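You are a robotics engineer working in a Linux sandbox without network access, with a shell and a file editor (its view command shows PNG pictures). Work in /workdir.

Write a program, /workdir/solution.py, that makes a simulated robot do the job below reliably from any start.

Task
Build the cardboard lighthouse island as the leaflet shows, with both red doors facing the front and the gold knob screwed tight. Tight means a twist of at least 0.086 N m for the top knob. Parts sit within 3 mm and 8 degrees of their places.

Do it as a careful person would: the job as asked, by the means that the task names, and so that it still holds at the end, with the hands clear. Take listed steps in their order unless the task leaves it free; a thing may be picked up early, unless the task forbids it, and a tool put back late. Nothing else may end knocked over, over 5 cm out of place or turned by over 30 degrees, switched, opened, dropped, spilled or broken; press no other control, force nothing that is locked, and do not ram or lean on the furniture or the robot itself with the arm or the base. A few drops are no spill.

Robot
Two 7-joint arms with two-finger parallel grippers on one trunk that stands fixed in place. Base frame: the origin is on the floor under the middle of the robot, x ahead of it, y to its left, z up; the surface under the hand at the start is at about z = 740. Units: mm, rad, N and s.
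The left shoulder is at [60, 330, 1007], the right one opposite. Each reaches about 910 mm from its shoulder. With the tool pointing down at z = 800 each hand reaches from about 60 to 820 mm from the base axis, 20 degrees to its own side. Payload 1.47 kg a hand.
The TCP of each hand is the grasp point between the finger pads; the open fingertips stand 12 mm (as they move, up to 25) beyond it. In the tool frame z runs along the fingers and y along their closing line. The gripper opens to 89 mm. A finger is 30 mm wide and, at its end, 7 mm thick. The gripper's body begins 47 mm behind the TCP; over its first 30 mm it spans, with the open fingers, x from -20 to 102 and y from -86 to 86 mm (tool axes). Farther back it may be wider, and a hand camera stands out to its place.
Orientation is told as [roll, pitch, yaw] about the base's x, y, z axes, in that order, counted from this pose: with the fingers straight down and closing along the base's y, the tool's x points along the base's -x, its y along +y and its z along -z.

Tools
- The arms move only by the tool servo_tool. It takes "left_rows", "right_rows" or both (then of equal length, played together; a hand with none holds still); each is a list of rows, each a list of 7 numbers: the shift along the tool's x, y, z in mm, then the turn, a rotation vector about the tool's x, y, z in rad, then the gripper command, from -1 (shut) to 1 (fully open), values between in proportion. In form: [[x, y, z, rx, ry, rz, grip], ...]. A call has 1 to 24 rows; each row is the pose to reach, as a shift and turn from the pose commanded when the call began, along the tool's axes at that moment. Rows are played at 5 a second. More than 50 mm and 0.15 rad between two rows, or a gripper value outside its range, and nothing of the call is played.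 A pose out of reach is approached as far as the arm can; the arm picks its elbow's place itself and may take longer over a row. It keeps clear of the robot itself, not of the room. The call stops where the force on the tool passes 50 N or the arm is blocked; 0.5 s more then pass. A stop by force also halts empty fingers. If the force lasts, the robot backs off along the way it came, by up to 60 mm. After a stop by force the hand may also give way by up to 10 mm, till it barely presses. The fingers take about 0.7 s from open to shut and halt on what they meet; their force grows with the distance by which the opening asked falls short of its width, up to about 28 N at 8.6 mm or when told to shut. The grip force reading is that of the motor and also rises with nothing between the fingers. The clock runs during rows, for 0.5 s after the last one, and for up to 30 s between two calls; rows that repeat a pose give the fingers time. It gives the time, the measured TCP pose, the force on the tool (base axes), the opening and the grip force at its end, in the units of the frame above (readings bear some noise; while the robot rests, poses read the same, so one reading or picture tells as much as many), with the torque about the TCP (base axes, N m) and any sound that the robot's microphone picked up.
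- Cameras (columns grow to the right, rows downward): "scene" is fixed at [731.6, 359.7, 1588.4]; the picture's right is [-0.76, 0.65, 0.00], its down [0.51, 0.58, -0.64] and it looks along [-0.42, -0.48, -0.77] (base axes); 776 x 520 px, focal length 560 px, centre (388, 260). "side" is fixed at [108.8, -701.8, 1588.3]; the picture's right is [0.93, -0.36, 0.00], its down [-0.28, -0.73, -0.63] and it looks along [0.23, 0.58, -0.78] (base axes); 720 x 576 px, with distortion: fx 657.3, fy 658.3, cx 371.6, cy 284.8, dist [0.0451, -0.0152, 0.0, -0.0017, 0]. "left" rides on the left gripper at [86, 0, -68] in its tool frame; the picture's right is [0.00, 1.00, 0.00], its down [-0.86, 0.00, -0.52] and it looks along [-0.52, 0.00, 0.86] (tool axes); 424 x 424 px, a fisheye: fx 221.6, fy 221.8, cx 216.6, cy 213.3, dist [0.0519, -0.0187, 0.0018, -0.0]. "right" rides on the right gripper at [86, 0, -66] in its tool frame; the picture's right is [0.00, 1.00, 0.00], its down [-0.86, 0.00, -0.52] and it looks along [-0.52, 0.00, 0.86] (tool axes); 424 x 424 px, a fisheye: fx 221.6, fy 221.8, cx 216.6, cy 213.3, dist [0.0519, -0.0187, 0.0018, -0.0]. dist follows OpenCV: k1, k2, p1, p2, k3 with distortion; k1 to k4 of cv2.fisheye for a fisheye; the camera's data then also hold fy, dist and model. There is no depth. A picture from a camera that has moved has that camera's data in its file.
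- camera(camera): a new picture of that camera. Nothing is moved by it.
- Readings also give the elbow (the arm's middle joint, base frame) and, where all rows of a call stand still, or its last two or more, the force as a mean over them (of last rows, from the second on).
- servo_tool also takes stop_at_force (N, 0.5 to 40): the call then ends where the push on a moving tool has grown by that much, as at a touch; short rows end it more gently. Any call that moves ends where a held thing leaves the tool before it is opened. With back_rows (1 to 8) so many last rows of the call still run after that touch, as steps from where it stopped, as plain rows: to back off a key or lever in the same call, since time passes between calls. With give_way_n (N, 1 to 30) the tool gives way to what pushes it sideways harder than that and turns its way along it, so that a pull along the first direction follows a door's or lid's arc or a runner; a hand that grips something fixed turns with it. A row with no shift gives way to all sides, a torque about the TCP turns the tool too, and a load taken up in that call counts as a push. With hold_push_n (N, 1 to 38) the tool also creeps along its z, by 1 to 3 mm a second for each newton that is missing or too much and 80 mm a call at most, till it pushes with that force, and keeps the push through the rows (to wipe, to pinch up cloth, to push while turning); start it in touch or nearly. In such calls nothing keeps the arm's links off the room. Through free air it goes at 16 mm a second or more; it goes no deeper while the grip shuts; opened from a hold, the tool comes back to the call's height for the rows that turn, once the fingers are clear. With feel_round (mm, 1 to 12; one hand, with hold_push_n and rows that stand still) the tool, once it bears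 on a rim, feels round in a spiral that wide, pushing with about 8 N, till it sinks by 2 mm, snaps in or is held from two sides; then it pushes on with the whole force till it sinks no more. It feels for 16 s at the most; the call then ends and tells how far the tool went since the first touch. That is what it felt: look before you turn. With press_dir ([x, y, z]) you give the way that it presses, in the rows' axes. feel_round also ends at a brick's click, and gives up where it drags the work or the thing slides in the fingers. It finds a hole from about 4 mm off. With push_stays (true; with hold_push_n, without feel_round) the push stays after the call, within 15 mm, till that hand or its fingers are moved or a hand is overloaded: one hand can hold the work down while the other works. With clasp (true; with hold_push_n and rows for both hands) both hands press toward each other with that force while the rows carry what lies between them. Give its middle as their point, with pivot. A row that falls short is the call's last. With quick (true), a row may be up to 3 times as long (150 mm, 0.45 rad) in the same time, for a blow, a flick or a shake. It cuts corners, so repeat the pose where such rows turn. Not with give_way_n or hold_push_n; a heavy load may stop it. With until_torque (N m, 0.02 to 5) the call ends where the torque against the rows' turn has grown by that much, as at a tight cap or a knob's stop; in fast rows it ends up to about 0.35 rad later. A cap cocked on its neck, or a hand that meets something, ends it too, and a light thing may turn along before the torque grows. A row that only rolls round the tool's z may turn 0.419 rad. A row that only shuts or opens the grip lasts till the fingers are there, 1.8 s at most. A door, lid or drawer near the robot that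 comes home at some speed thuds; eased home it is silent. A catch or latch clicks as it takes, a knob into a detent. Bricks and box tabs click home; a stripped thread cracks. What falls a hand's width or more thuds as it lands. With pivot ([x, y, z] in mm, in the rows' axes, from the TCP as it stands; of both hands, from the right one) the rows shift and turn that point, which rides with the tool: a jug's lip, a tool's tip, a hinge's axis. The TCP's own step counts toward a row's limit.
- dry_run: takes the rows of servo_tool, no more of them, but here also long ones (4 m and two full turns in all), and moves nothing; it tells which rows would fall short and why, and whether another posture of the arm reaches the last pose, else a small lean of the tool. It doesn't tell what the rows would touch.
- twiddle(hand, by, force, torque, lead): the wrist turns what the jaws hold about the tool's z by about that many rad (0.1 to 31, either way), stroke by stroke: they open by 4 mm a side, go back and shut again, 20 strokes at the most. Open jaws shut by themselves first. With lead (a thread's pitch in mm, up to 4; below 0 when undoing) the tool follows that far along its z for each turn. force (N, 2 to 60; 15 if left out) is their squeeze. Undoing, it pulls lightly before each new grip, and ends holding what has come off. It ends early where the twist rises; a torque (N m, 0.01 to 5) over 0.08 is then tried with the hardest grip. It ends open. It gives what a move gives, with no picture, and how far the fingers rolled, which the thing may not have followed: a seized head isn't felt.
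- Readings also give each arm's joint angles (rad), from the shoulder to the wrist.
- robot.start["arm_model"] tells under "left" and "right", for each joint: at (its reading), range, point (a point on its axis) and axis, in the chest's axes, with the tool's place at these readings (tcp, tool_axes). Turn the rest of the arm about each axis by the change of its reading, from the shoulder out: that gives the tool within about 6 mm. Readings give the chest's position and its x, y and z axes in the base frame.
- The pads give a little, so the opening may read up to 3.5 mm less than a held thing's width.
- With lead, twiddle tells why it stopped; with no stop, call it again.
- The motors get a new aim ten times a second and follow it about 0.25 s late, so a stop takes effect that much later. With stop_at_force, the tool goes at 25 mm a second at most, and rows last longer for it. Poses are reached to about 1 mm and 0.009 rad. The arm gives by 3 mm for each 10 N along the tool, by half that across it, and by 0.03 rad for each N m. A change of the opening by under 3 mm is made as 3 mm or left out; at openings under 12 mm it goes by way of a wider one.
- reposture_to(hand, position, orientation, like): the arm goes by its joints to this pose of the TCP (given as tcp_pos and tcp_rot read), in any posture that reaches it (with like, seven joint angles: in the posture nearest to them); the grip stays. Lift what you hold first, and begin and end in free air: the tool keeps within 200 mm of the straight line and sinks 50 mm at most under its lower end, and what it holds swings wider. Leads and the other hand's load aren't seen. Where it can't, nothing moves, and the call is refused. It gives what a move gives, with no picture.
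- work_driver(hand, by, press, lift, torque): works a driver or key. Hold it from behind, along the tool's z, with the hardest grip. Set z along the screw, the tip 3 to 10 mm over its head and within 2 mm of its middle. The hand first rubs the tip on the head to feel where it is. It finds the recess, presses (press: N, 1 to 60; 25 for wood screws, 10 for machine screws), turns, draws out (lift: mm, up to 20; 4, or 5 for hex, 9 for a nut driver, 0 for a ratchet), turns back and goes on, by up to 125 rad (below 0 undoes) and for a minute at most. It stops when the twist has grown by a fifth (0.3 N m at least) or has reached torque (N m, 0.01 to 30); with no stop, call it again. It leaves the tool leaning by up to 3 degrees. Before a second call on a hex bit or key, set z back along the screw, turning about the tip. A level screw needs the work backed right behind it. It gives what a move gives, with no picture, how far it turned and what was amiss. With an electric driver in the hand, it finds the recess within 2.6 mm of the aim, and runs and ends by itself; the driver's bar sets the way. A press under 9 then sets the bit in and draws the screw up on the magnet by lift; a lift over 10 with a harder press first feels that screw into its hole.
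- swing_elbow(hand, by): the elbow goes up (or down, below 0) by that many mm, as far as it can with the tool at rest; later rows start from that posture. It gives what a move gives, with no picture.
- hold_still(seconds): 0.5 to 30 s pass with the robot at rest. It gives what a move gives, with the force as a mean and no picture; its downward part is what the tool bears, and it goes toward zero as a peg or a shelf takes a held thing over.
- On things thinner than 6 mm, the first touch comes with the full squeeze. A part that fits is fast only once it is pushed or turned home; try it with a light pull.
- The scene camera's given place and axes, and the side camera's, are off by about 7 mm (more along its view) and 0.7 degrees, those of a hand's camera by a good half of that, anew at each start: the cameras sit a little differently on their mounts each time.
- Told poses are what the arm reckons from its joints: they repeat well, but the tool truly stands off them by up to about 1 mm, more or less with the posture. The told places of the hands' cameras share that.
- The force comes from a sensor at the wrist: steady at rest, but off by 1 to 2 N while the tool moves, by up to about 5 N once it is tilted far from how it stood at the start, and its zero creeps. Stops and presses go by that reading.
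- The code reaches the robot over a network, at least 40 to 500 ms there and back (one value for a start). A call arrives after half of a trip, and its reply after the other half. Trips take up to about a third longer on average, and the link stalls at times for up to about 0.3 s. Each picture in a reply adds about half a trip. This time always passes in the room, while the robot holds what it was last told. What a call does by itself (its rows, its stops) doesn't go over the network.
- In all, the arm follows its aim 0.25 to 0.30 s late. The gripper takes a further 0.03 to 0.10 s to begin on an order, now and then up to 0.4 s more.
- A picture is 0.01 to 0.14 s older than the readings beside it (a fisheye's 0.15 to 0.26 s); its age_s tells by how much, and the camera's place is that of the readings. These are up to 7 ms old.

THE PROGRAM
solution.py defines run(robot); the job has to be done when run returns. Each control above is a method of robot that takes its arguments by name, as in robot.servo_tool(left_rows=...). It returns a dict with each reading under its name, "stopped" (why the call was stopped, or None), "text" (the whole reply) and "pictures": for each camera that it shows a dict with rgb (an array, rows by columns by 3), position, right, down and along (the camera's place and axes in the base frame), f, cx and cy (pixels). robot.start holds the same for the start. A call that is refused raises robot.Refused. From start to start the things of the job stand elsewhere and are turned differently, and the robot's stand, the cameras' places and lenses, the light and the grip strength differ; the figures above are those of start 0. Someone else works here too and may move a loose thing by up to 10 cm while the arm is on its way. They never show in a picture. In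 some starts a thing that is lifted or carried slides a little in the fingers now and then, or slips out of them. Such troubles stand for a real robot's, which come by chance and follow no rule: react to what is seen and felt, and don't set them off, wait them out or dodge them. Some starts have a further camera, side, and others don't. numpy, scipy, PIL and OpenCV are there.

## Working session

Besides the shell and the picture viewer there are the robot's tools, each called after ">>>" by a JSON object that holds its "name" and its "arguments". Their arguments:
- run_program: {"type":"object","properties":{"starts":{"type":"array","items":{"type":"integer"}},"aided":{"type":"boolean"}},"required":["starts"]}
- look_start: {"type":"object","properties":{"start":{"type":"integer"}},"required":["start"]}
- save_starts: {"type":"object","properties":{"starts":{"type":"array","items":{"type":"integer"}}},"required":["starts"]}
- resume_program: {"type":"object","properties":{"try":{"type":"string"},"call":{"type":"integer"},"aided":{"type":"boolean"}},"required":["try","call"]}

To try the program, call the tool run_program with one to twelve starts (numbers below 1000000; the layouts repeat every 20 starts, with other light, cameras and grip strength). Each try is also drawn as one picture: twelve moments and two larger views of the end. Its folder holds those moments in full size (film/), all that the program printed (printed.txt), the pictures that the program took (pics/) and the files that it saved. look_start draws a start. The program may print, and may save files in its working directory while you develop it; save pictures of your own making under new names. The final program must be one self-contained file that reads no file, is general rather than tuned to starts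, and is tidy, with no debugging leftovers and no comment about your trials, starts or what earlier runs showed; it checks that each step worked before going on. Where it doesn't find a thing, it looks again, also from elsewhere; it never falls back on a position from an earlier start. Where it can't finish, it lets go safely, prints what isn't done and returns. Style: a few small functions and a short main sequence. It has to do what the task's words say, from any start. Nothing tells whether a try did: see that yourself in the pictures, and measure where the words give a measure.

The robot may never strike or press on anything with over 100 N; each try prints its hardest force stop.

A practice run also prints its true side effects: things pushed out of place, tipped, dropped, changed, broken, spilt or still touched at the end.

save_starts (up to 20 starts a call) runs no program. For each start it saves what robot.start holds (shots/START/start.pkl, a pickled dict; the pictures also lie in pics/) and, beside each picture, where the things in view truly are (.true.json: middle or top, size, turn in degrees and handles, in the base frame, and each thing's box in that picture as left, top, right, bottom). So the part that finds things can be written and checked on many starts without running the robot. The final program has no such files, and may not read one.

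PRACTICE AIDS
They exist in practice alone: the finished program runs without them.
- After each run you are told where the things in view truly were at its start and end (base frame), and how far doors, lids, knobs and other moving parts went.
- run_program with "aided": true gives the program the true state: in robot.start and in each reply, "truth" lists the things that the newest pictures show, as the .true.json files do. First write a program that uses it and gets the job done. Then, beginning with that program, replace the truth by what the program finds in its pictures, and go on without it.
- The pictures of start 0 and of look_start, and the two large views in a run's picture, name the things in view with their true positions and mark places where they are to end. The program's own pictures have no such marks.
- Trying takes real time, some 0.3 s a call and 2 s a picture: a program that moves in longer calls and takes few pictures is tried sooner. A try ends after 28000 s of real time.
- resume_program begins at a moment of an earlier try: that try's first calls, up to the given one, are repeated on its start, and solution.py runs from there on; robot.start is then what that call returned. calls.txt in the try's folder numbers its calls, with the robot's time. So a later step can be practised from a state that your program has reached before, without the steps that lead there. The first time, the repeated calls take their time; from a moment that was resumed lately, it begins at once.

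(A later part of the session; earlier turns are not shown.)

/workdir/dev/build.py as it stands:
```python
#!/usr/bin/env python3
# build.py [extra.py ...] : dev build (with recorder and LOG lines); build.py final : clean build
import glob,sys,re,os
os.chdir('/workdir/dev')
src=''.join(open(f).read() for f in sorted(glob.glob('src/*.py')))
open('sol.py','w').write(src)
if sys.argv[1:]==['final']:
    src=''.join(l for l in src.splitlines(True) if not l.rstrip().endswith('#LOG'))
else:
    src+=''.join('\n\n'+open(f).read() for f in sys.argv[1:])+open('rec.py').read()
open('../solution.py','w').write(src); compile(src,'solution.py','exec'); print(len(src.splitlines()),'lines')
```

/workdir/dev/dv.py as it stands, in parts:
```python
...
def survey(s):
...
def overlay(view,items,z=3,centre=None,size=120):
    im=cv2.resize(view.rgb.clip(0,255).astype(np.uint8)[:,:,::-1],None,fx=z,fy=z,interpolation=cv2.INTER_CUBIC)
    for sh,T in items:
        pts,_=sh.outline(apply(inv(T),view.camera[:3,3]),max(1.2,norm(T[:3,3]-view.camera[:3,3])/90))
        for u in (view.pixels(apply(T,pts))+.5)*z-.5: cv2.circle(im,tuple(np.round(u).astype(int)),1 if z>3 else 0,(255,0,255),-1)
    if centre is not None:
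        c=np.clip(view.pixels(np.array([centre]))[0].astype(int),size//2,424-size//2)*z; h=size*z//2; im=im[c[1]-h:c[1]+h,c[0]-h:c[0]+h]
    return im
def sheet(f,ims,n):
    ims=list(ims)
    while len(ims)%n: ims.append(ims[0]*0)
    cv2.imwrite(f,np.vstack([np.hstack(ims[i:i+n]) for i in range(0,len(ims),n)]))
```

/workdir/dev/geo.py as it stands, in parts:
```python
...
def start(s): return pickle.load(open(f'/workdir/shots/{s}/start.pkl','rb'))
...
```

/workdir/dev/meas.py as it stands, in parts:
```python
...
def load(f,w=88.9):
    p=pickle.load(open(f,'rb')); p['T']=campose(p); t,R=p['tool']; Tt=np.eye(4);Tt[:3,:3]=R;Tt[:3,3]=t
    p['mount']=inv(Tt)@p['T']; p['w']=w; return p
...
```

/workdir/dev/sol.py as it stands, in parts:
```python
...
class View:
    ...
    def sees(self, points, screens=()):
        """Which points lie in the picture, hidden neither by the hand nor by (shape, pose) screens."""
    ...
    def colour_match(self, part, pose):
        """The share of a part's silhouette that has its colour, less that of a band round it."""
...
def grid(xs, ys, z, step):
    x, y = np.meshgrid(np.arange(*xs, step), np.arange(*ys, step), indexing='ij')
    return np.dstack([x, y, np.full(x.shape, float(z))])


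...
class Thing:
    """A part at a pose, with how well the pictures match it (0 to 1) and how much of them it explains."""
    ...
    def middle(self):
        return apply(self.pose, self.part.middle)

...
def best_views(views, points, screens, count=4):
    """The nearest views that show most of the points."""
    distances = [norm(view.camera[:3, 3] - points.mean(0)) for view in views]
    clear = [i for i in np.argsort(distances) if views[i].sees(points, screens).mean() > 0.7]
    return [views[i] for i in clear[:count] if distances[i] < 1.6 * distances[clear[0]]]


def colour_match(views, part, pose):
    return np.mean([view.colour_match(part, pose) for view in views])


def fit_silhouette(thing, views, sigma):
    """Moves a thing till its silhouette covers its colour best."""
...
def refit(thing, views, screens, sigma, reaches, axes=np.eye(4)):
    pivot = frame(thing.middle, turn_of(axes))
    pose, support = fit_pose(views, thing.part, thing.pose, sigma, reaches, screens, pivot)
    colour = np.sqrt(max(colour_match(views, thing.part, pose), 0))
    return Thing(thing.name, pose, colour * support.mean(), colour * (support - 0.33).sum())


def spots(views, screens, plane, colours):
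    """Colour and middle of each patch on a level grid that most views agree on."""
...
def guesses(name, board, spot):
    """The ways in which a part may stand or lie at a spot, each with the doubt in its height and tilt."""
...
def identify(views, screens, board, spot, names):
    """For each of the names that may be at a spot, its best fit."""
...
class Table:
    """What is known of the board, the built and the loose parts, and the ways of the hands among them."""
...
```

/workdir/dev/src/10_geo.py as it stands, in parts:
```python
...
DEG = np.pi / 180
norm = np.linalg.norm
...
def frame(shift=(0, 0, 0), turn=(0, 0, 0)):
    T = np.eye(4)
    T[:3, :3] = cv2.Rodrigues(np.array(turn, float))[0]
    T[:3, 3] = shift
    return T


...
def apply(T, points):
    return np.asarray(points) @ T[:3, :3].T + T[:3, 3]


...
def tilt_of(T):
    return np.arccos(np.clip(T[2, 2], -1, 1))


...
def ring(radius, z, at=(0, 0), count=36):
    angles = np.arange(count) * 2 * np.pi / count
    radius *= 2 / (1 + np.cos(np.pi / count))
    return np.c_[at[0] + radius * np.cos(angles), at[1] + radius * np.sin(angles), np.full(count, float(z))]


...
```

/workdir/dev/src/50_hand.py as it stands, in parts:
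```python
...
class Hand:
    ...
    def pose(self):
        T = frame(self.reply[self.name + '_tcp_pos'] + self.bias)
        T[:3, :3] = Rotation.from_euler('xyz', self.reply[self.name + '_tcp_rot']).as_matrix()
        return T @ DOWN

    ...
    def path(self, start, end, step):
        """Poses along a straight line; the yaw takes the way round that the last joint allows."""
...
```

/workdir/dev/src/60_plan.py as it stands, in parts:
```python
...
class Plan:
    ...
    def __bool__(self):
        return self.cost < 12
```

```bash
cd /workdir/dev && cat src/70_table.py src/80_job.py; cat dv.py t_plan.py
```

```text
# ---------------------------------------------------------------- what is on the table

COLUMN = Shape([disc(150, 700, 1100)])


class Table:
    """What is known of the board, the built and the loose parts, and the ways of the hands among them."""

    def __init__(self, robot):
        self.hands = [Hand(robot, 'left'), Hand(robot, 'right')]
        self.steps, self.model = leaflet_steps(), BASE.joined(HOLDER, frame())
        self.board, self.loose, self.views = None, [], []

    @property
    def screens(self):
        return [(self.model, self.board), (LEAFLET, self.board)]

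    def room(self, without=None):
        loose = [(thing.part, thing.pose) for thing in self.loose if thing is not without]
        columns = [(COLUMN, frame(hand.shoulder * (1, 1, 0))) for hand in self.hands]
        return Room(self.board, [(MAT, self.board)] + self.screens + loose + columns)

    def travel(self, hand, goal, load=None):
        """Takes a hand, with a load at its pose in the tool's frame, over all that is in its way to a goal."""
        for other in self.hands:
            if other is not hand and not other.is_at(other.rest):
                self.park(other)
        points = hand_points(round(hand.opening), round(max(hand.asked, hand.opening)))
        if load:
            points = np.vstack([points, apply(load.pose, load.part.points)])
        room, poses = self.room(), [hand.pose] + hand.path(hand.pose, goal, 35)
        floor = self.board[2, 3] + 40
        heights = [pose[2, 3] + max(room.rise(hand, pose, points)[-1] + 10, floor - apply(pose, points)[:, 2].min(), 0)
                   for pose in poses]
        heights = ndimage.maximum_filter1d(heights, 3)
        heights = np.minimum(np.maximum.accumulate(heights), np.maximum.accumulate(heights[::-1])[::-1])
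        hand.move(*[hand.within_reach(up(z - pose[2, 3]) @ pose) for pose, z in zip(poses, heights)], goal)

    def park(self, hand):
        hand.move(hand.within_reach(up(max(self.board[2, 3] + 270 - hand.pose[2, 3], 0)) @ hand.pose), hand.rest)

    def look_from(self, hand, tool):
        self.travel(hand, hand.within_reach(tool))
        self.views = self.views[-30:] + [hand.look()]
        return self.views[-1]

    def peek(self, hand, point, yaw, height=60):
        """Looks down at a point from as near as is clear, with the camera on the side that the yaw gives."""
        wound = np.clip(hand.wound(tool_at(point, yaw)), 30 * DEG, 330 * DEG)
        tool = hand.within_reach(hand.upright_at(point + (0, 0, height), wound))
        rise = self.room().rise(hand, tool, hand_points(round(hand.asked)))[-1]
        return self.look_from(hand, up(max(rise + 15, 0)) @ tool)

    def notice(self, views, xs, ys):
        """Brings the loose parts up to date within an area of the board."""
        xs, ys, screens = np.clip(xs, -212, 280), np.clip(ys, -500, 500), self.screens
        wanted, seen, elsewhere = [name for name, _, _ in self.steps], [], []
        for thing in self.loose:
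            x, y, _ = apply(inv(self.board), thing.middle)
            near = best_views(views, apply(thing.pose, thing.part.corners), screens)
            if near and xs[0] < x < xs[1] and ys[0] < y < ys[1]:
                tilt = 0.02 if thing.part.stem or tilt_of(thing.pose) > 0.1 else 0.003
                again = refit(thing, near, screens, [2, 2, 0.5, tilt, tilt, 0.05], (4, 3, 2, 1.5))
                print(f'      again {thing.name} {thing.match:.2f}>{again.match:.2f}', again.middle - thing.middle)  #LOG
                if again.match > max(0.65 * thing.match, 0.2):
                    seen.append(again)
            else:
                elsewhere.append(thing)
        fits = []
        for height, colours in (12, sorted({part.colour for part in PARTS.values()})), (36, ['green']):
            for colour, spot in spots(views, screens, apply(self.board, grid(xs, ys, height, 3)), colours):
                if not any(thing.part.colour == colour and thing.covers(spot) for thing in seen + elsewhere):
                    names = {name for name in wanted if PARTS[name].colour == colour} - {'sail'}
                    fits += identify(views, screens, self.board, spot, sorted(names))
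        for thing in sorted(fits, key=lambda thing: -thing.evidence):
            free = wanted.count(thing.name) > sum(other.name == thing.name for other in seen)
            if thing.match > GOOD_MATCH and free and not any(other.covers(thing.middle, 3) for other in seen):
                seen.append(thing)
                print(f'      new {thing.name} {thing.match:.2f}', thing.middle, round(tilt_of(thing.pose) / DEG))  #LOG
        self.loose = seen + elsewhere

    def begin(self):
        """Finds the board, fits the cameras' mounts to it and lists the loose parts."""
        left, right = self.hands
        start = [View(hand.robot.start['pictures'][hand.name], hand.pose, hand.mount, OPEN) for hand in self.hands]
        spotted = [pose for pose in map(spot_base, start) if pose is not None]
        for hand in self.hands:
            hand.go(hand.within_reach(up(max(1080 - hand.pose[2, 3], 0)) @ hand.pose))
            hand.reposture(hand.rest)
        for x, y in itertools.product((400, 520), (-150, 50, 250)):
            if not spotted:
                right.move(right.within_reach(right.upright_at((x, y - 100, 1090), np.pi / 4)))
                spotted = [pose for pose in [spot_base(right.look())] if pose is not None]
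        if not spotted:
            raise Trouble('the island is nowhere to be seen')
        self.board, boards = spotted[0], []
        for hand, other in (right, left), (left, right):
            self.park(other)
            self.board, views = retried(lambda n: hand.calibrate(hand.viewpoints(self.board, n)), 3)
            self.views, boards = self.views + views, boards + [self.board]
        self.board = frame(np.mean(boards, 0)[:3, 3], (0, 0, yaw_of(np.mean(boards, 0))))
        self.loose = [Thing('sail', self.board @ frame((*SAIL_HOLE, 6)), 0.3)]
        self.notice(self.views, (-300, 300), (-500, 500))

    def nearer_hand(self, point):
        return min(self.hands, key=lambda hand: norm(hand.shoulder - point))

    def look_around(self, point):
        hand = self.nearer_hand(point)
        views = [self.peek(hand, point, hand.yaw_for(point, wound * DEG), 170) for wound in (70, 180, 290)]
        self.notice(views, *np.add.outer(apply(inv(self.board), point)[:2], (-170, 170)))

    def find(self, name, round_number):
        """The best match of a loose part; the hands look over the table if there is none."""
        for hand in [*self.hands, None]:
            known = [thing for thing in self.loose if thing.name == name]
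            if known:
                return max(known, key=lambda thing: thing.match)
            if hand:
                hand.asked = OPEN
                views = [self.look_from(hand, tool) for tool in hand.viewpoints(self.board, round_number)]
                self.notice(views, (-300, 300), sorted((-130 * hand.side, 500 * hand.side)))
        raise Trouble(f'the {name} is nowhere to be seen')

    def confirm(self, thing, views):
        """The thing as close views show it; if it is gone, the surroundings are searched."""
        self.notice(views, *np.add.outer(apply(inv(self.board), thing.middle)[:2], (-90, 90)))
        for other in self.loose:
            if other.name == thing.name and norm(other.middle - thing.middle) < 8:
                return other
        self.look_around(thing.middle)
        raise Trouble(f'the {thing.name} is no longer where it was')


def retried(action, tries):
    for number in range(tries - 1):
        try:
            return action(number)
        except Trouble as trouble:
            print(f'Trying again: {trouble}.')
    return action(tries - 1)


# ---------------------------------------------------------------- taking and setting parts


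def choose_plan(table, thing, goal, stroke, hands, by_stem=False):
    room = table.room(without=thing)
    plans = [Plan(hand, room, thing.name, thing.pose, goal, stroke, by_stem) for hand in hands]
    return min(filter(None, plans), default=None,
               key=lambda plan: plan.cost + 0.006 * norm(plan.hand.shoulder - thing.middle))


def face_door(table, thing):
    """The thing with its frame turned to its door, which is looked at from near."""
    hand = table.nearer_hand(thing.middle)
    turn = door_turn(thing, table.views, table.screens) or 0
    for more in 0, np.pi, np.pi / 2, -np.pi / 2:
        view = table.peek(hand, thing.middle, yaw_of(thing.pose) + turn + more)
        thing = table.confirm(thing, [view])
        door = door_turn(thing, [view], table.screens)
        if door is not None:
            thing.pose = thing.pose @ spin(door)
            return thing
    raise Trouble(f'no door is seen on the {thing.name}')


def grip(table, plan, thing):
    """Closes the fingers on a thing and lifts it a little; returns it with its pose in the tool's frame."""
    hand, closing = plan.hand, plan.take[:3, 1]
    outward = unit((0, 0, 1) - closing[2] * closing)
    hand.asked = plan.width + GAP
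    table.travel(hand, frame(outward * (apply(thing.pose, thing.part.corners)[:, 2].max() + 33 - plan.take[2, 3])
                             .clip(15)) @ plan.take)
    if not hand.go(plan.take, step=8, stop_at_force=5):
        raise Trouble(f'the fingers met something beside the {thing.name}')
    hand.set_fingers(plan.width - 12)
    print('      grip', round(hand.opening, 1), hand.reply[hand.name + '_ft_force'], (inv(plan.take) @ hand.pose)[:3, 3])  #LOG
    if not -3.6 < hand.opening - plan.width < 2:
        raise Trouble(f'the fingers did not close on the {thing.name}')
    load = Thing(thing.name, inv(hand.pose) @ plan.take @ inv(plan.grasp))
    load.pose[1, 3] = inv(plan.grasp)[1, 3]
    table.loose.remove(thing)
    hand.move(frame(outward * 20) @ hand.pose, step=8)
    return load


def take(table, name, goal, stroke, round_number):
    """Finds and grips a part so that it can be set at the goal; returns the plan and the load."""
    thing = table.find(name, round_number)
    if thing.part.door:
        thing = face_door(table, thing)
    plan = choose_plan(table, thing, goal, stroke, table.hands)
    hand = plan.hand if plan else table.nearer_hand(thing.middle)
    yaw = split_lean(plan.take)[0] if plan else 0
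    yaws = [yaw + np.pi / 2, yaw] if thing.part.stem else [yaw]
    hand.asked = min(plan.width + GAP, OPEN) if plan else OPEN
    thing = table.confirm(thing, [table.peek(hand, thing.middle, yaw) for yaw in yaws])
    plan = choose_plan(table, thing, goal, stroke, [hand])
    if not plan:
        raise Trouble(f'no grasp reaches the {name}')
    print(f'   plan {hand.name} cost {plan.cost:.1f} match {thing.match:.2f} lean', [round(norm(split_lean(t)[1]) / DEG) for t in (plan.take, plan.put)], 'wound', [round(hand.wound(t) / DEG) for t in (plan.take, plan.put)], inv(plan.grasp)[:3, 3], thing.middle)  #LOG
    return plan, grip(table, plan, thing)


def see_load(view, load, screens):
    """The load with its pose in the tool's frame as the view shows it, slid or not."""
    expected = Thing(load.name, view.tool @ load.pose)
    still = refit(expected, [view], screens, [1, 1, 0.5, 0.005, 0.01, 0.01], (4, 3, 2, 1.5, 1.5), view.tool)
    slid = refit(expected, [view], screens, [4, 1, 4, 0.005, 0.12, 0.03], (14, 10, 6, 4, 3, 2, 1.5), view.tool)
    seen = slid if slid.evidence > still.evidence + 0.15 * abs(still.evidence) + 3 else still
    print(f'      held {still.match:.2f}/{slid.match:.2f} {still.evidence:.0f}/{slid.evidence:.0f}', (inv(view.tool) @ seen.pose)[:3, 3] - load.pose[:3, 3], turn_of(inv(view.tool) @ seen.pose @ inv(load.pose)) / DEG)  #LOG
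    return Thing(load.name, inv(view.tool) @ seen.pose, seen.match)


def see_board(table, view, near, screens):
    """The board's pose as this view shows it, exact near a given pose."""
    board, support = fit_pose([view], table.model, table.board, [1.5, 1.5, 1, 0.003, 0.003, 0.004], (4, 3, 2, 1.5, 1.5),
                              screens, frame(near[:3, 3]))
    print(f'      board {support.mean():.2f} n {len(support)}', (board @ inv(table.board) @ near)[:3, 3] - near[:3, 3], turn_of(board @ inv(table.board)) * 1000)  #LOG
    return board


def line_up(table, plan, load, stroke):
    """Carries the load over its place and looks at both; returns the tool's pose with the load seated."""
    hand, seat = plan.hand, plan.put @ inv(plan.grasp)
    table.travel(hand, up(stroke + 20) @ seat @ inv(load.pose), load)
    view = hand.look()
    load.pose = see_load(view, load, []).pose
    if not hand.holds:
        raise Trouble(f'the {load.name} slipped out')
    board = see_board(table, view, up(stroke) @ seat, [(load.part, view.tool @ load.pose)])
    return frame(apply(board @ inv(table.board), apply(seat, (0, 0, stroke))) - apply(seat, (0, 0, stroke))) @ seat @ inv(load.pose)


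def push_on(table, plan, seated, stroke):
    """Lowers the load onto its peg or into its hole as far as the hand has room, feeling for the way if need be."""
    hand = plan.hand
    rise = table.room().rise(hand, seated, hand_points(round(plan.width), round(plan.width + GAP)))[1]
    lowest = max(rise, -1)
    hand.move(up(stroke + 4) @ seated, step=8)
    hand.move(up(stroke + 3) @ seated)
    for _ in range(3):
        hand.go(up(seated[2, 3] + lowest - hand.pose[2, 3]) @ hand.pose, step=8, stop_at_force=10)
        left = hand.pose[2, 3] - seated[2, 3]
        print(f'      push left {left:.1f} lowest {lowest:.1f} of {stroke}', (hand.pose - seated)[:2, 3], hand.reply['stopped'], hand.reply[hand.name + '_ft_force'])  #LOG
        if not hand.holds:
            raise Trouble('the part slipped out')
        if left < max(lowest, 1) + 1.5:
            return
        hand.play([hand.pose] * 3, hold_push_n=8, feel_round=4, press_dir=(-hand.pose[2, :3]).tolist())
        print('      feel', hand.reply['text'][:160].replace('\n', ' '))  #LOG
    raise Trouble("the part doesn't go on")


def let_go(hand, width):
    hand.set_fingers(width + GAP)
    hand.move(hand.within_reach(up(50) @ hand.pose), step=20)


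def check_seated(table, hand, name, seat):
    view = hand.look()
    board = see_board(table, view, seat, [(PARTS[name], seat)])
    seat = board @ inv(table.board) @ seat
    seen = refit(Thing(name, seat), [view], [(table.model, board)], [1, 1, 3, 0.02, 0.02, 0.03], (6, 4, 3, 2, 1.5))
    print(f'      seated {seen.match:.2f}', (seen.pose - seat)[:3, 3], turn_of(inv(seat) @ seen.pose) / DEG, PARTS[name].door and door_turn(seen, [view], []))  #LOG


def do_step(table, round_number):
    name, place, entry = table.steps[0]
    goal, stroke = table.board @ frame(place), entry - place[2]
    print('==', name, table.hands[0].robot.n, round(max(h.reply['time_s'] for h in table.hands)))  #LOG
    plan, load = take(table, name, goal, stroke, round_number)
    seated = line_up(table, plan, load, stroke)
    if name == 'gold knob': save_state(table, 'knob', plan, load, seated)  #LOG
    push_on(table, plan, seated, stroke)
    let_go(plan.hand, plan.width)
    check_seated(table, plan.hand, name, goal)
    table.model = table.model.joined(PARTS[name], frame(place))
    table.steps.pop(0)


def run(robot):
    table = Table(robot)
    table.begin()
    while table.steps:
        save_state(table, len(table.steps))  #LOG
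        if table.steps[0][0] == 'gold knob': table.steps.append(table.steps.pop(0)) if len(table.steps) > 1 else None  #LOG
        do_step(table, 0)
# dev helpers
import sys,pickle,json,glob,time; sys.path.insert(0,'/workdir/dev')
from sol import *
np.set_printoptions(precision=2,suppress=True,linewidth=190)
def truth(s):
    out={}
    for f in glob.glob(f'/workdir/shots/{s%20}/pics/*.true.json'):
        for t in json.load(open(f))['things']: out[(t['name'],tuple(t['centre']))]=t
    return list(out.values())
SURV={0:'010',10:'010',12:'010',1:'011',3:'011',4:'011',11:'012',14:'012',19:'012'}
def survey(s):
    import os
    c=f'/tmp/surv{s}.pkl'
    if not os.path.exists(c):
        d=pickle.load(open(f'/workdir/runs/{SURV[s]}_start{s}/survey.pkl','rb')); o=[]
        for n,(board,l) in d.items():
            mount=l[0][2]
            if SURV[s]=='010': mount=up(board[2,3]-749)@mount; board=up(749-board[2,3])@board
            views=[View(p,t,mount,OPEN) for p,t,_ in l]
            pl=lambda x:[inv(v.tool@mount@frame(x[:3],x[3:6]))@board@frame(x[6:9],x[9:]) for v in views]
            x,sup=fit([(v,BASE,()) for v in views],pl,[3,3,3,.01,.01,.01,3,3,.1 if SURV[s]=='010' else 3,.001,.001,.02],(4,3,2,1.5,1.5))
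            mount=mount@frame(x[:3],x[3:6]); board=board@frame(x[6:9],x[9:]); print(s,n,board[:3,3],turn_of(board)*1000,round(sup.mean(),2))
            o+=[(p,t,mount) for p,t,_ in l]
        pickle.dump((board,o),open(c,'wb'))
    board,o=pickle.load(open(c,'rb'))
    return board,[View(p,t,m,OPEN) for p,t,m in o]
def records(run):
    f=open(f'/workdir/runs/{run}/rec.pkl','rb'); o=[]
    while True:
        try: o.append(pickle.load(f))
        except EOFError: return o
def overlay(view,items,z=3,centre=None,size=120):
    im=cv2.resize(view.rgb.clip(0,255).astype(np.uint8)[:,:,::-1],None,fx=z,fy=z,interpolation=cv2.INTER_CUBIC)
    for sh,T in items:
        pts,_=sh.outline(apply(inv(T),view.camera[:3,3]),max(1.2,norm(T[:3,3]-view.camera[:3,3])/90))
        for u in (view.pixels(apply(T,pts))+.5)*z-.5: cv2.circle(im,tuple(np.round(u).astype(int)),1 if z>3 else 0,(255,0,255),-1)
    if centre is not None:
        c=np.clip(view.pixels(np.array([centre]))[0].astype(int),size//2,424-size//2)*z; h=size*z//2; im=im[c[1]-h:c[1]+h,c[0]-h:c[0]+h]
    return im
def sheet(f,ims,n):
    ims=list(ims)
    while len(ims)%n: ims.append(ims[0]*0)
    cv2.imwrite(f,np.vstack([np.hstack(ims[i:i+n]) for i in range(0,len(ims),n)]))
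import sys; sys.path.insert(0,'/workdir/dev')
from dv import *
import io,contextlib
class R: pass
for s in map(int,sys.argv[1:]):
    r=R(); r.start=pickle.load(open(f'/workdir/shots/{s}/start.pkl','rb'))
    board,views=survey(s); t=Table(r); t.board=frame(board[:3,3]); t0=time.time()
    t.loose=[Thing('sail', t.board @ frame((*SAIL_HOLE, 6)), 0.3)]
    with contextlib.redirect_stdout(io.StringIO()): t.notice(views,(-300,300),(-500,500))
    print('==',s,len(t.loose),round(time.time()-t0))
    for name,place,entry in t.steps:
        t0=time.time(); th=t.find(name,0); goal=t.board@frame(place); stroke=entry-place[2]
        p=choose_plan(t,th,goal,stroke,t.hands)
        if not p: print(name,'NO PLAN',round(tilt_of(th.pose)/DEG),round(time.time()-t0,1))
        else:
            rise=t.room(th).rise(p.hand,p.put,hand_points(round(p.width),round(p.width+GAP)))
            print(f'{name:18}{p.hand.name:6}{p.cost:4.1f}',[round(norm(split_lean(x)[1])/DEG) for x in (p.take,p.put)],[round(p.hand.wound(x)/DEG) for x in (p.take,p.put)],inv(p.grasp)[:3,3].round(),'rise',rise[1].round(),round(time.time()-t0,1))
        t.loose.remove(th); t.model=t.model.joined(PARTS[name],frame(place))
```

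```bash
cd /workdir/dev; sed -i 's/        return self.cost < 12/        return bool(self.cost < 12)/' src/60_plan.py && python3 build.py && timeout 550 python3 t_plan.py 0 1
```

```text
1200 lines
== 0 19 7
tower foot        left   2.6 [0, 0] [174, 179] [ 0. -0. 29.] rise 107.0 4.3
large white drum  left   2.2 [0, 0] [174, 179] [ 0.  0. 26.] rise 90.0 2.6
large red drum    right  2.5 [15, 15] [173, 157] [11.  0. 27.] rise 72.0 2.2
middle white drum right  1.5 [0, 0] [174, 142] [ 0.  0. 28.] rise 56.0 1.4
middle red drum   left   1.1 [0, 0] [174, 134] [ 0.  0. 28.] rise 40.0 1.3
small white drum  left   0.8 [0, 0] [183, 164] [ 0.  0. 28.] rise 24.0 0.9
small red drum    right  0.4 [0, 0] [173, 157] [ 0.  0. 29.] rise 7.0 0.5
gallery disc      left   1.3 [15, 15] [184, 179] [11.  0. 26.] rise -7.0 0.6
lantern drum      right  0.5 [15, 15] [184, 187] [ 3.  0. 32.] rise -2.0 0.6
tower roof        left   1.4 [0, 0] [184, 179] [ 0.  0. 27.] rise -21.0 0.4Traceback (most recent call last):
  File "/workdir/dev/t_plan.py", line 12, in <module>
    t0=time.time(); th=t.find(name,0); goal=t.board@frame(place); stroke=entry-place[2]
                       ~~~~~~^^^^^^^^
  File "/workdir/dev/sol.py", line 1007, in find
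    views = [self.look_from(hand, tool) for tool in hand.viewpoints(self.board, round_number)]
             ~~~~~~~~~~~~~~^^^^^^^^^^^^
  File "/workdir/dev/sol.py", line 929, in look_from
    self.travel(hand, hand.within_reach(tool))
    ~~~~~~~~~~~^^^^^^^^^^^^^^^^^^^^^^^^^^^^^^^
  File "/workdir/dev/sol.py", line 913, in travel
    self.park(other)
    ~~~~~~~~~^^^^^^^
  File "/workdir/dev/sol.py", line 926, in park
    hand.move(hand.within_reach(up(max(self.board[2, 3] + 270 - hand.pose[2, 3], 0)) @ hand.pose), hand.rest)
    ~~~~~~~~~^^^^^^^^^^^^^^^^^^^^^^^^^^^^^^^^^^^^^^^^^^^^^^^^^^^^^^^^^^^^^^^^^^^^^^^^^^^^^^^^^^^^^^^^^^^^^^^^
  File "/workdir/dev/sol.py", line 733, in move
    if not self.go(*waypoints, step=step):
           ~~~~~~~^^^^^^^^^^^^^^^^^^^^^^^
  File "/workdir/dev/sol.py", line 730, in go
    return self.play(poses[1:] + poses[-1:], **options)
           ~~~~~~~~~^^^^^^^^^^^^^^^^^^^^^^^^^^^^^^^^^^^
  File "/workdir/dev/sol.py", line 720, in play
    self.reply = self.robot.servo_tool(**{self.name + '_rows': rows}, **options)
                 ^^^^^^^^^^^^^^^^^^^^^
AttributeError: 'R' object has no attribute 'servo_tool'
```

View /workdir/start0/pics/000_scene.png

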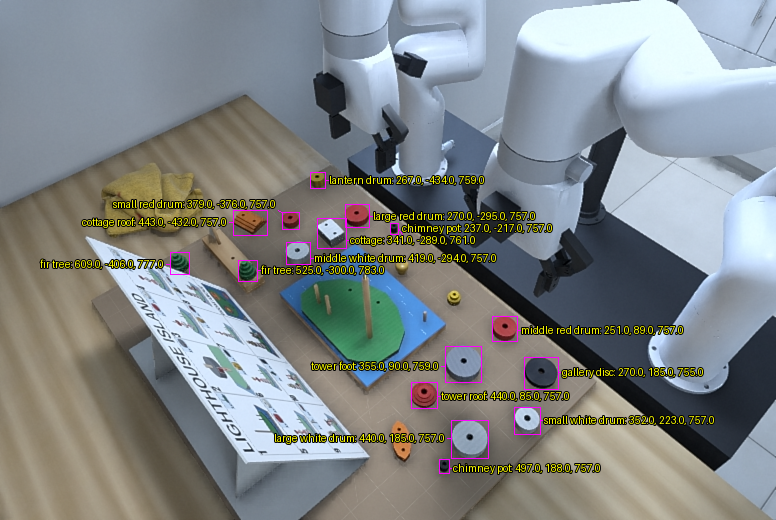

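```bash
cd /workdir/dev && cat > t_knob.py <<'E'
import sys; sys.path.insert(0,'/workdir/dev')
from dv import *
class R: pass
ims=[]
for s in map(int,sys.argv[1:]):
    r=R(); r.start=pickle.load(open(f'/workdir/shots/{s}/start.pkl','rb'))
    board,views=survey(s); t=Table(r); t.board=frame(board[:3,3])
    for colour,spot in spots(views,t.screens,apply(t.board,grid((-212,280),(-500,500),12,3)),['yellow']):
        f=list(identify(views,t.screens,t.board,spot,['gold knob','buoy','lantern drum']))
        print(s,spot,[(x.name,round(x.match,2),round(x.evidence),round(tilt_of(x.pose)/DEG)) for x in f])
        if f and max(f,key=lambda x:x.evidence).name=='gold knob':
            b=max(f,key=lambda x:x.evidence)
            for v in best_views(views,ring(15,spot[2],spot,8),t.screens)[:2]: ims.append(overlay(v,[(b.part,b.pose)],5,b.middle,50))
sheet('/workdir/v/k.png',ims,6)
E
python3 t_knob.py 0 1 3 4 10 11 12 14 19
```

```text
0 [ 266.74 -433.11  761.  ] [('gold knob', np.float64(0.27), 6, 0), ('buoy', np.float64(0.21), -7, 71), ('lantern drum', np.float64(0.75), 115, 0)]
0 [270.33 -14.41 761.  ] [('gold knob', np.float64(0.3), 5, 0), ('buoy', np.float64(0.54), 90, 0), ('lantern drum', np.float64(0.21), -8, 83)]
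0 [ 301.17 -128.59  761.  ] [('gold knob', np.float64(0.2), 8, 72), ('buoy', np.float64(0.2), 5, 113)]
0 [ 496.89 -593.68  761.  ] []
0 [ 642.89 -592.84  761.  ] [('gold knob', np.float64(0.16), -1, 90), ('buoy', np.float64(0.13), -3, 94), ('lantern drum', np.float64(0.26), 5, 98)]
1 [ 440.   -147.52  761.58] [('gold knob', np.float64(0.33), 8, 0), ('buoy', np.float64(0.53), 88, 0), ('lantern drum', np.float64(0.23), -3, 96)]
1 [ 444.28 -419.68  761.58] [('gold knob', np.float64(0.31), 9, 0), ('buoy', np.float64(0.24), -2, 96), ('lantern drum', np.float64(0.63), 98, 0)]
1 [ 497.1  -134.43  761.58] [('gold knob', np.float64(0.42), 29, 0), ('buoy', np.float64(0.27), 11, 90), ('lantern drum', np.float64(0.24), 9, 94)]
3 [313.82   4.76 761.34] [('gold knob', np.float64(0.36), 13, 0), ('buoy', np.float64(0.54), 91, 0), ('lantern drum', np.float64(0.24), -4, 95)]
3 [335.45 -46.36 761.34] [('gold knob', np.float64(0.39), 24, 0), ('buoy', np.float64(0.24), 4, 95), ('lantern drum', np.float64(0.2), -1, 87)]
3 [ 399.73 -333.54  761.34] [('gold knob', np.float64(0.35), 20, 82), ('buoy', np.float64(0.21), -6, 72), ('lantern drum', np.float64(0.71), 125, 0)]
4 [370.04  -5.32 760.67] [('gold knob', np.float64(0.41), 30, 0), ('buoy', np.float64(0.26), 12, 73), ('lantern drum', np.float64(0.19), -6, 88)]
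4 [385.88  79.02 760.67] [('gold knob', np.float64(0.36), 15, 0), ('buoy', np.float64(0.55), 97, 0), ('lantern drum', np.float64(0.22), -5, 0)]
4 [ 435.34 -297.97  760.67] [('gold knob', np.float64(0.31), 10, 87), ('buoy', np.float64(0.22), -11, 79), ('lantern drum', np.float64(0.76), 145, 0)]
10 [ 268.38 -104.92  761.  ] [('gold knob', np.float64(0.46), 39, 0), ('buoy', np.float64(0.25), 10, 0), ('lantern drum', np.float64(0.19), -6, 93)]
10 [269.68 -15.22 761.  ] [('gold knob', np.float64(0.37), 16, 0), ('buoy', np.float64(0.64), 128, 0), ('lantern drum', np.float64(0.23), -6, 93)]
10 [ 287.68 -442.72  761.  ] [('gold knob', np.float64(0.36), 26, 80), ('buoy', np.float64(0.27), 12, 96), ('lantern drum', np.float64(0.75), 135, 0)]
10 [ 506.37 -593.28  761.  ] []
11 [304.83 132.13 760.73] [('gold knob', np.float64(0.33), 10, 0), ('buoy', np.float64(0.55), 96, 0), ('lantern drum', np.float64(0.23), -5, 97)]
11 [318.6   63.51 760.73] [('gold knob', np.float64(0.35), 23, 0), ('buoy', np.float64(0.25), 13, 92), ('lantern drum', np.float64(0.21), 4, 94)]
11 [ 410.47 -326.87  760.73] [('gold knob', np.float64(0.28), 9, 5), ('buoy', np.float64(0.23), -1, 37), ('lantern drum', np.float64(0.57), 84, 21)]
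11 [ 556.91 -442.19  760.73] []
11 [ 631.68 -442.93  760.73] []
11 [ 695.04 -448.79  760.73] [('gold knob', np.float64(0.15), -2, 89), ('buoy', np.float64(0.13), -5, 91), ('lantern drum', np.float64(0.18), -4, 88)]
12 [ 324.61 -411.75  761.  ] [('gold knob', np.float64(0.29), 10, 81), ('buoy', np.float64(0.22), 1, 78), ('lantern drum', np.float64(0.76), 134, 0)]
12 [341.31 -92.89 761.  ] [('gold knob', np.float64(0.36), 19, 84), ('buoy', np.float64(0.71), 151, 0), ('lantern drum', np.float64(0.25), 2, 91)]
12 [ 357.46 -145.05  761.  ] [('gold knob', np.float64(0.51), 42, 0), ('buoy', np.float64(0.31), 17, 82), ('lantern drum', np.float64(0.25), 6, 90)]
12 [ 602.36 -643.25  761.  ] []
14 [391.31  -4.39 760.85] [('gold knob', np.float64(0.38), 17, 0), ('buoy', np.float64(0.53), 90, 0), ('lantern drum', np.float64(0.26), 0, 84)]
14 [427.64 -96.23 760.85] [('gold knob', np.float64(0.39), 27, 0), ('buoy', np.float64(0.26), 13, 92), ('lantern drum', np.float64(0.16), -9, 96)]
14 [ 546.49 -340.39  760.85] [('gold knob', np.float64(0.31), 10, 84), ('buoy', np.float64(0.22), -4, 97), ('lantern drum', np.float64(0.64), 109, 0)]
14 [ 652.76 -542.72  760.85] []
19 [348.25  86.88 760.68] [('gold knob', np.float64(0.37), 16, 0), ('buoy', np.float64(0.63), 124, 0), ('lantern drum', np.float64(0.24), -2, 87)]
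19 [392.85  18.84 760.68] [('gold knob', np.float64(0.5), 39, 0), ('buoy', np.float64(0.32), 22, 89), ('lantern drum', np.float64(0.27), 14, 93)]
19 [ 494.35 -372.02  760.68] [('gold knob', np.float64(0.35), 17, 0), ('buoy', np.float64(0.33), 17, 101), ('lantern drum', np.float64(0.71), 116, 29)]
```

View /workdir/v/k.png

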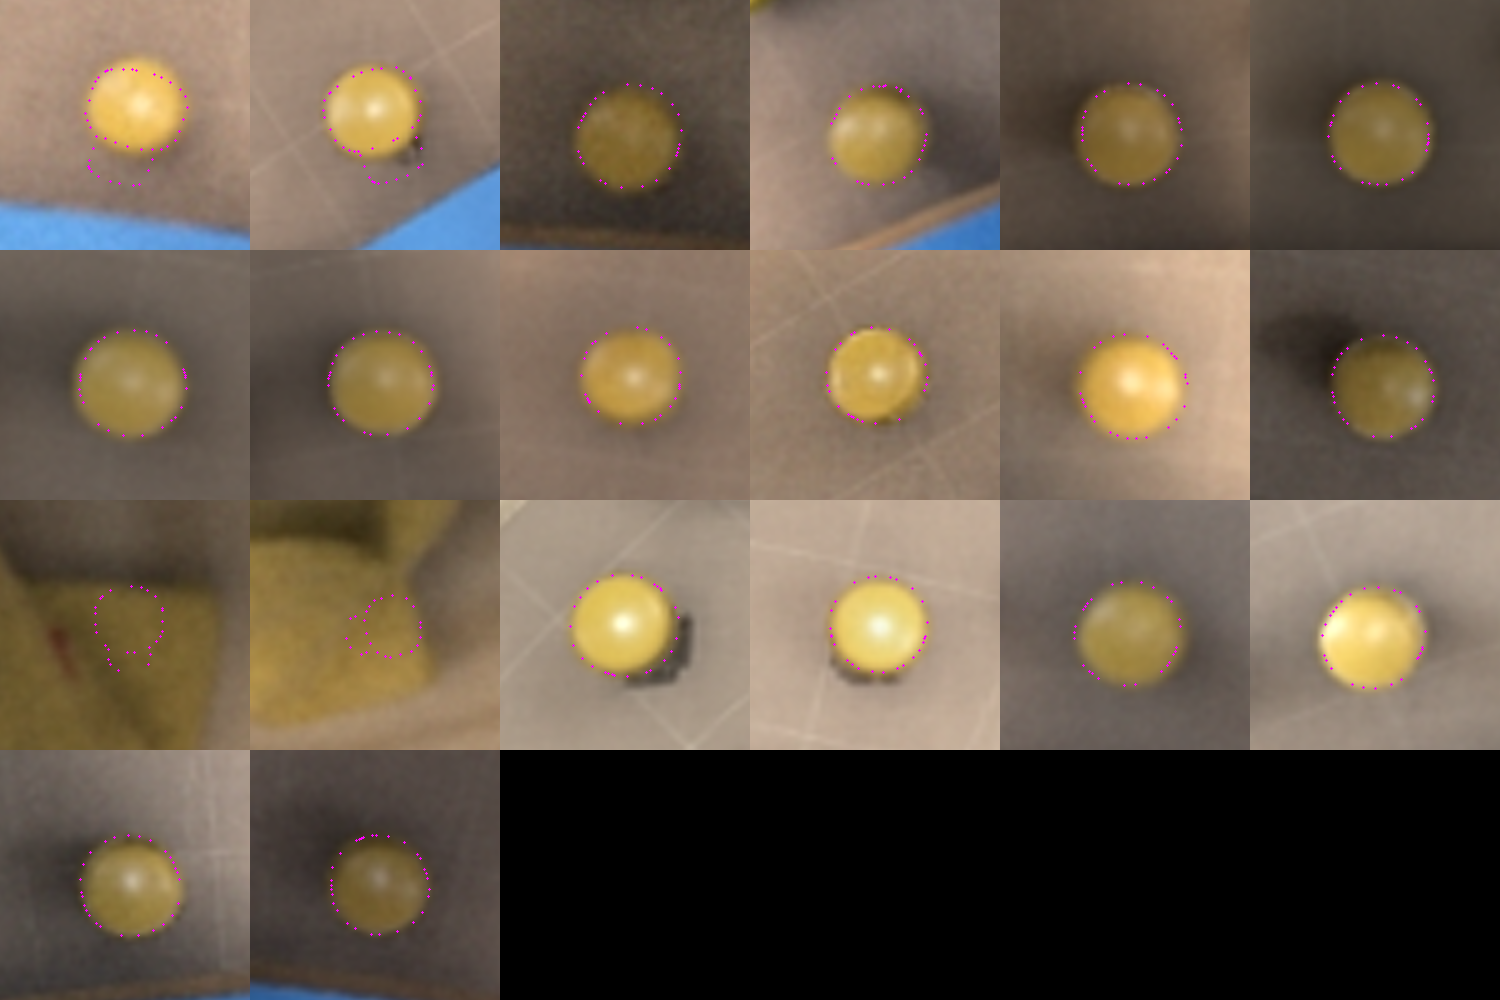

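```bash
cd /workdir/dev && cat m6.py m7.py; ls ../runs; cat > t_knob2.py <<'E'
import sys; sys.path.insert(0,'/workdir/dev')
from dv import *
ims=[]
for s,spot in ((0,(301.17,-128.59,761)),(12,(357.46,-145.05,761)),(10,(268.38,-104.92,761))):
    board,views=survey(s); board=frame(board[:3,3])
    th=Thing('gold knob',frame((spot[0],spot[1],board[2,3])))
    vs=best_views(views,ring(15,761,spot,8),[],count=8)
    th=refit(th,vs,[],[5,5,.5,.005,.005,.1],(5,4,3,2,1.5)); print(th.match,th.evidence,th.pose[:3,3],len(vs))
    vs=[v for v in views if v.sees(th.middle[None],[])[0]]
    vs.sort(key=lambda v:norm(v.camera[:3,3]-th.middle))
    for v in vs[:6]+vs[:1]*(6-len(vs[:6])): ims.append(overlay(v,[(th.part,th.pose)],6,th.middle,40))
sheet('/workdir/v/k.png',ims,6)
E
python3 t_knob2.py
```

```text
from meas import *
import glob
X=pickle.load(open('base2.pkl','rb')); X.update(u=6.85,v=-1.55,a=-0.001,b=-0.004,c=0.003)
V=[load(f'../runs/005_start0/f{g}.pkl',None) for g in (1,0.5,0,-0.5,-0.8)]
for i,(p,w) in enumerate(zip(V,(88.9,66.8,44.7,22.1,8.1))):
    p['i']=i;p['W']=w; p['mount'][:3,3]=[85.75,0.03,-67.2]
# triangulate the top edge of the pads by hand from its row in the pictures
for p in V:
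    g=p['rgb'].astype(float).mean(2)
    for w in (-4.2,-8):
        x=dict(X,w=w); T=inv(p['mount']@dmount(x,p['mount'])); tip=np.interp(p['W'],[0,22,44.7,66.8,88.9],[24.4,25.2,23.8,19.6,12])
        print(p['W'],w,np.round(proj(p,apply(T,np.array([(15,p['W']/2+3.5,tip),(15,-p['W']/2-3.5,tip)]))),1).tolist(),end=' ')
    for s in (1,-1):
        u=proj(p,apply(T,np.array((15,s*(p['W']/2+3.5),tip)))).round().astype(int); col=g[u[1]-10:u[1]+10,u[0]-1:u[0]+2].mean(1); d=-np.diff(col); k=d.argmax(); 
        print('edge',round(u[1]-10+0.5+(d[k-1:k+2]*np.arange(k-1,k+2)).sum()/d[k-1:k+2].sum(),2),end=' ')
    print()
# drums and mat grid
V=[load(f) for f in sorted(glob.glob('../runs/006_start0/cot*.pkl'))]+[load(f'../runs/005_start0/c{k}.pkl') for k in (0,3,6,7,10,11)]
M=dict(X,w=0)
for P,d in (((270,-295),49),((419,-294),45)):
    sc=lambda x,p:[(Shape([disc(x['d'],x['z0'],x['z1'],0)],[(0,0,x['z1'],x['hd'])]),inv(p['T']@dmount(M,p['mount']))@frame((x['X'],x['Y'],0)))]
    mfit(V,sc,dict(X=P[0],Y=P[1],d=d,z0=742,z1=758,hd=10.6),{'*':3},ranges=(5,3,2,1.5,1.5),step=1.5)
from meas import *
M=dict(w=-8.05,u=6.85,v=-1.55,a=-0.001,b=-0.004,c=0.003)
V=[load(f'../runs/005_start0/c{k}.pkl') for k in range(12)]+[load(f'../runs/004_start0/r{k}.pkl') for k in range(11)]
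def sc(x,p):
    T=inv(p['T']@dmount(M,p['mount']))@frame((414.85,-104.45,749))
    return [(Shape([box((x['x0'],x['x1']),(x['y0'],x['y1']),(x['mz'],0)),box((-89.5,89.5),(-124.5,124.5),(x['bz'],20)),box((x['hx0'],x['hx1']),(x['hy0'],x['hy1']),(0,x['hz'])),
      Solid([(a+d,y,z) for d in (0,2) for y in (x['ly0'],x['ly1']) for a,z in ((x['lx0'],x['lz0']),(x['lx1'],x['lz1']))])]),T)]
x=dict(x0=-215,x1=345,y0=-350,y1=355,mz=-6,bz=2,hx0=90,hx1=130,hy0=-335,hy1=-175,hz=22,ly0=-210,ly1=210,lx0=165,lz0=5,lx1=313,lz1=262)
x,_=mfit(V,sc,x,{'*':5},ranges=(12,10,8,6,4,3,2))
geo.save('../v/a.png',np.hstack([draw(V[k],sc(x,V[k]),2)[:750] for k in (0,3)]))
002_start3
003_start0
004_start0
005_start0
006_start0
007_start0
010_start0
010_start10
010_start12
011_start1
011_start11
011_start3
011_start4
012_start11
012_start14
012_start19
0.35260943915000553 58.65804116515877 [ 295.45 -127.71  748.9 ] 8
0.4913767677530454 79.73136695041072 [ 359.81 -144.01  748.63] 8
0.4717039823101914 87.42793350745985 [ 268.68 -105.11  748.87] 8
```

View /workdir/v/k.png

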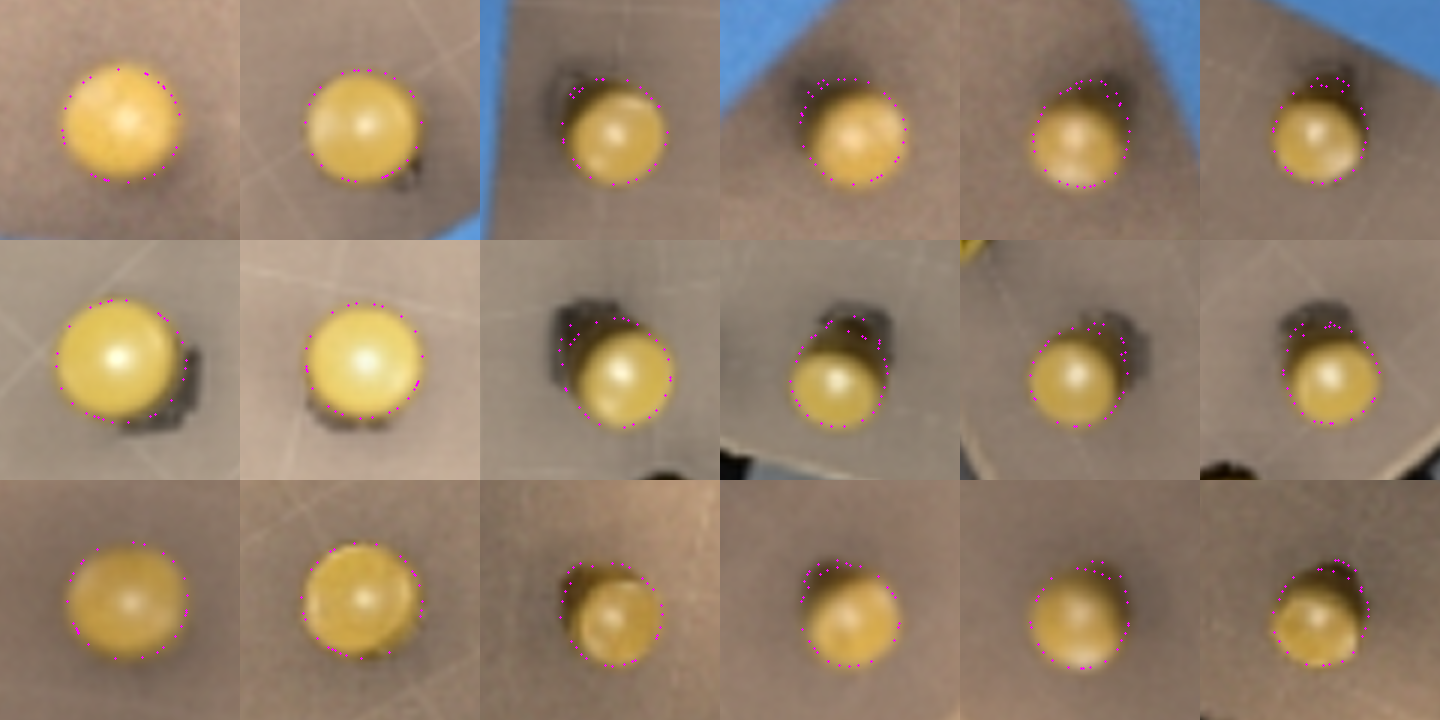

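```bash
cd /workdir/dev && cat > t_knob3.py <<'E'
import sys; sys.path.insert(0,'/workdir/dev')
from dv import *
board,views=survey(0); board=frame(board[:3,3]); spot=np.array((301.17,-128.59,761))
vs=best_views(views,ring(15,761,spot,8),[]); print(len(vs))
for th,d in list(guesses('gold knob',board,spot))[:1]:
    print([round(v.colour_match(th.part,th.pose),2) for v in vs])
    r=refit(th,vs,[],np.array([5,5,.5,.005,.005,.3]),(5,4,3,2,1.5)); print(r.match,r.evidence,r.pose[:3,3])
    r=refit(fit_silhouette(th,vs,np.array([5,5,.5,.005,.005,.3])),vs,[],np.array([2,2,.5,.005,.005,.3]),(3,2,1.5)); print(r.match,r.evidence,r.pose[:3,3],[round(v.colour_match(th.part,r.pose),2) for v in vs])
E
python3 t_knob3.py; cat t_det.py
```

```text
4
[np.float64(0.11), np.float64(0.31), np.float64(0.29), np.float64(0.18)]
0.31179088976546054 21.287116291031644 [ 295.06 -127.84  748.97]
0.30667616880625626 20.686656974472132 [ 295.13 -127.77  748.92] [np.float64(0.11), np.float64(0.46), np.float64(0.44), np.float64(0.21)]
import sys; sys.path.insert(0,'/workdir/dev')
from dv import *
for s in map(int,sys.argv[1:]):
    board,views=survey(s); T=truth(s); t0=time.time()
    screens=[(BASE,board),(LEAFLET,board)]
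    sp=[]
    for h,cs in ((12,('pale','red','orange','yellow','green','black')),(36,('green',))):
        sp+=list(spots(views,screens,apply(board,grid((-212,270),(-480,460),h,3)),cs))
    t1=time.time(); print('==',s,len(sp),'spots',round(t1-t0,1)); res=[]
    for c,p in sp:
        l=sorted(identify(views,screens,board,p,[n for n in PARTS if PARTS[n].colour==c and n!='sail']),key=lambda t:-t.evidence)
        if l: res.append(l)
    res.sort(key=lambda t:-t[0].match)
    for l in res:
        th=l[0]
        t=min(T,key=lambda t:norm(t['centre']-apply(th.pose,(0,0,th.part.height/2)))); e=apply(th.pose,(0,0,th.part.height/2))-t['centre']
        if th.match<0.25 or th.name in('boat','buoy') and th.match>.45: continue
        if norm(e)<3 and t['name']==th.name and abs(tilt_of(th.pose)/DEG-t['tilt'])<4 and th.match>0.4 and (len(l)<2 or l[1].evidence<0.75*th.evidence): t['ok']=1; continue
        print(f'  {th.name:17} {th.match:.2f}',apply(inv(board),apply(th.pose,(0,0,th.part.height/2))).round().astype(int),'t',round(tilt_of(th.pose)/DEG),*((t['name'][:12],e.round(),t['tilt']) if norm(e)<30 else ()),*[f'{x.name[:9]}:{x.evidence:.0f}' for x in l[:2]])
        if norm(e)<10 and t['name']==th.name: t['ok']=1
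    print('  missed',[t['name'] for t in T if 'ok' not in t],round(time.time()-t1,1))
```

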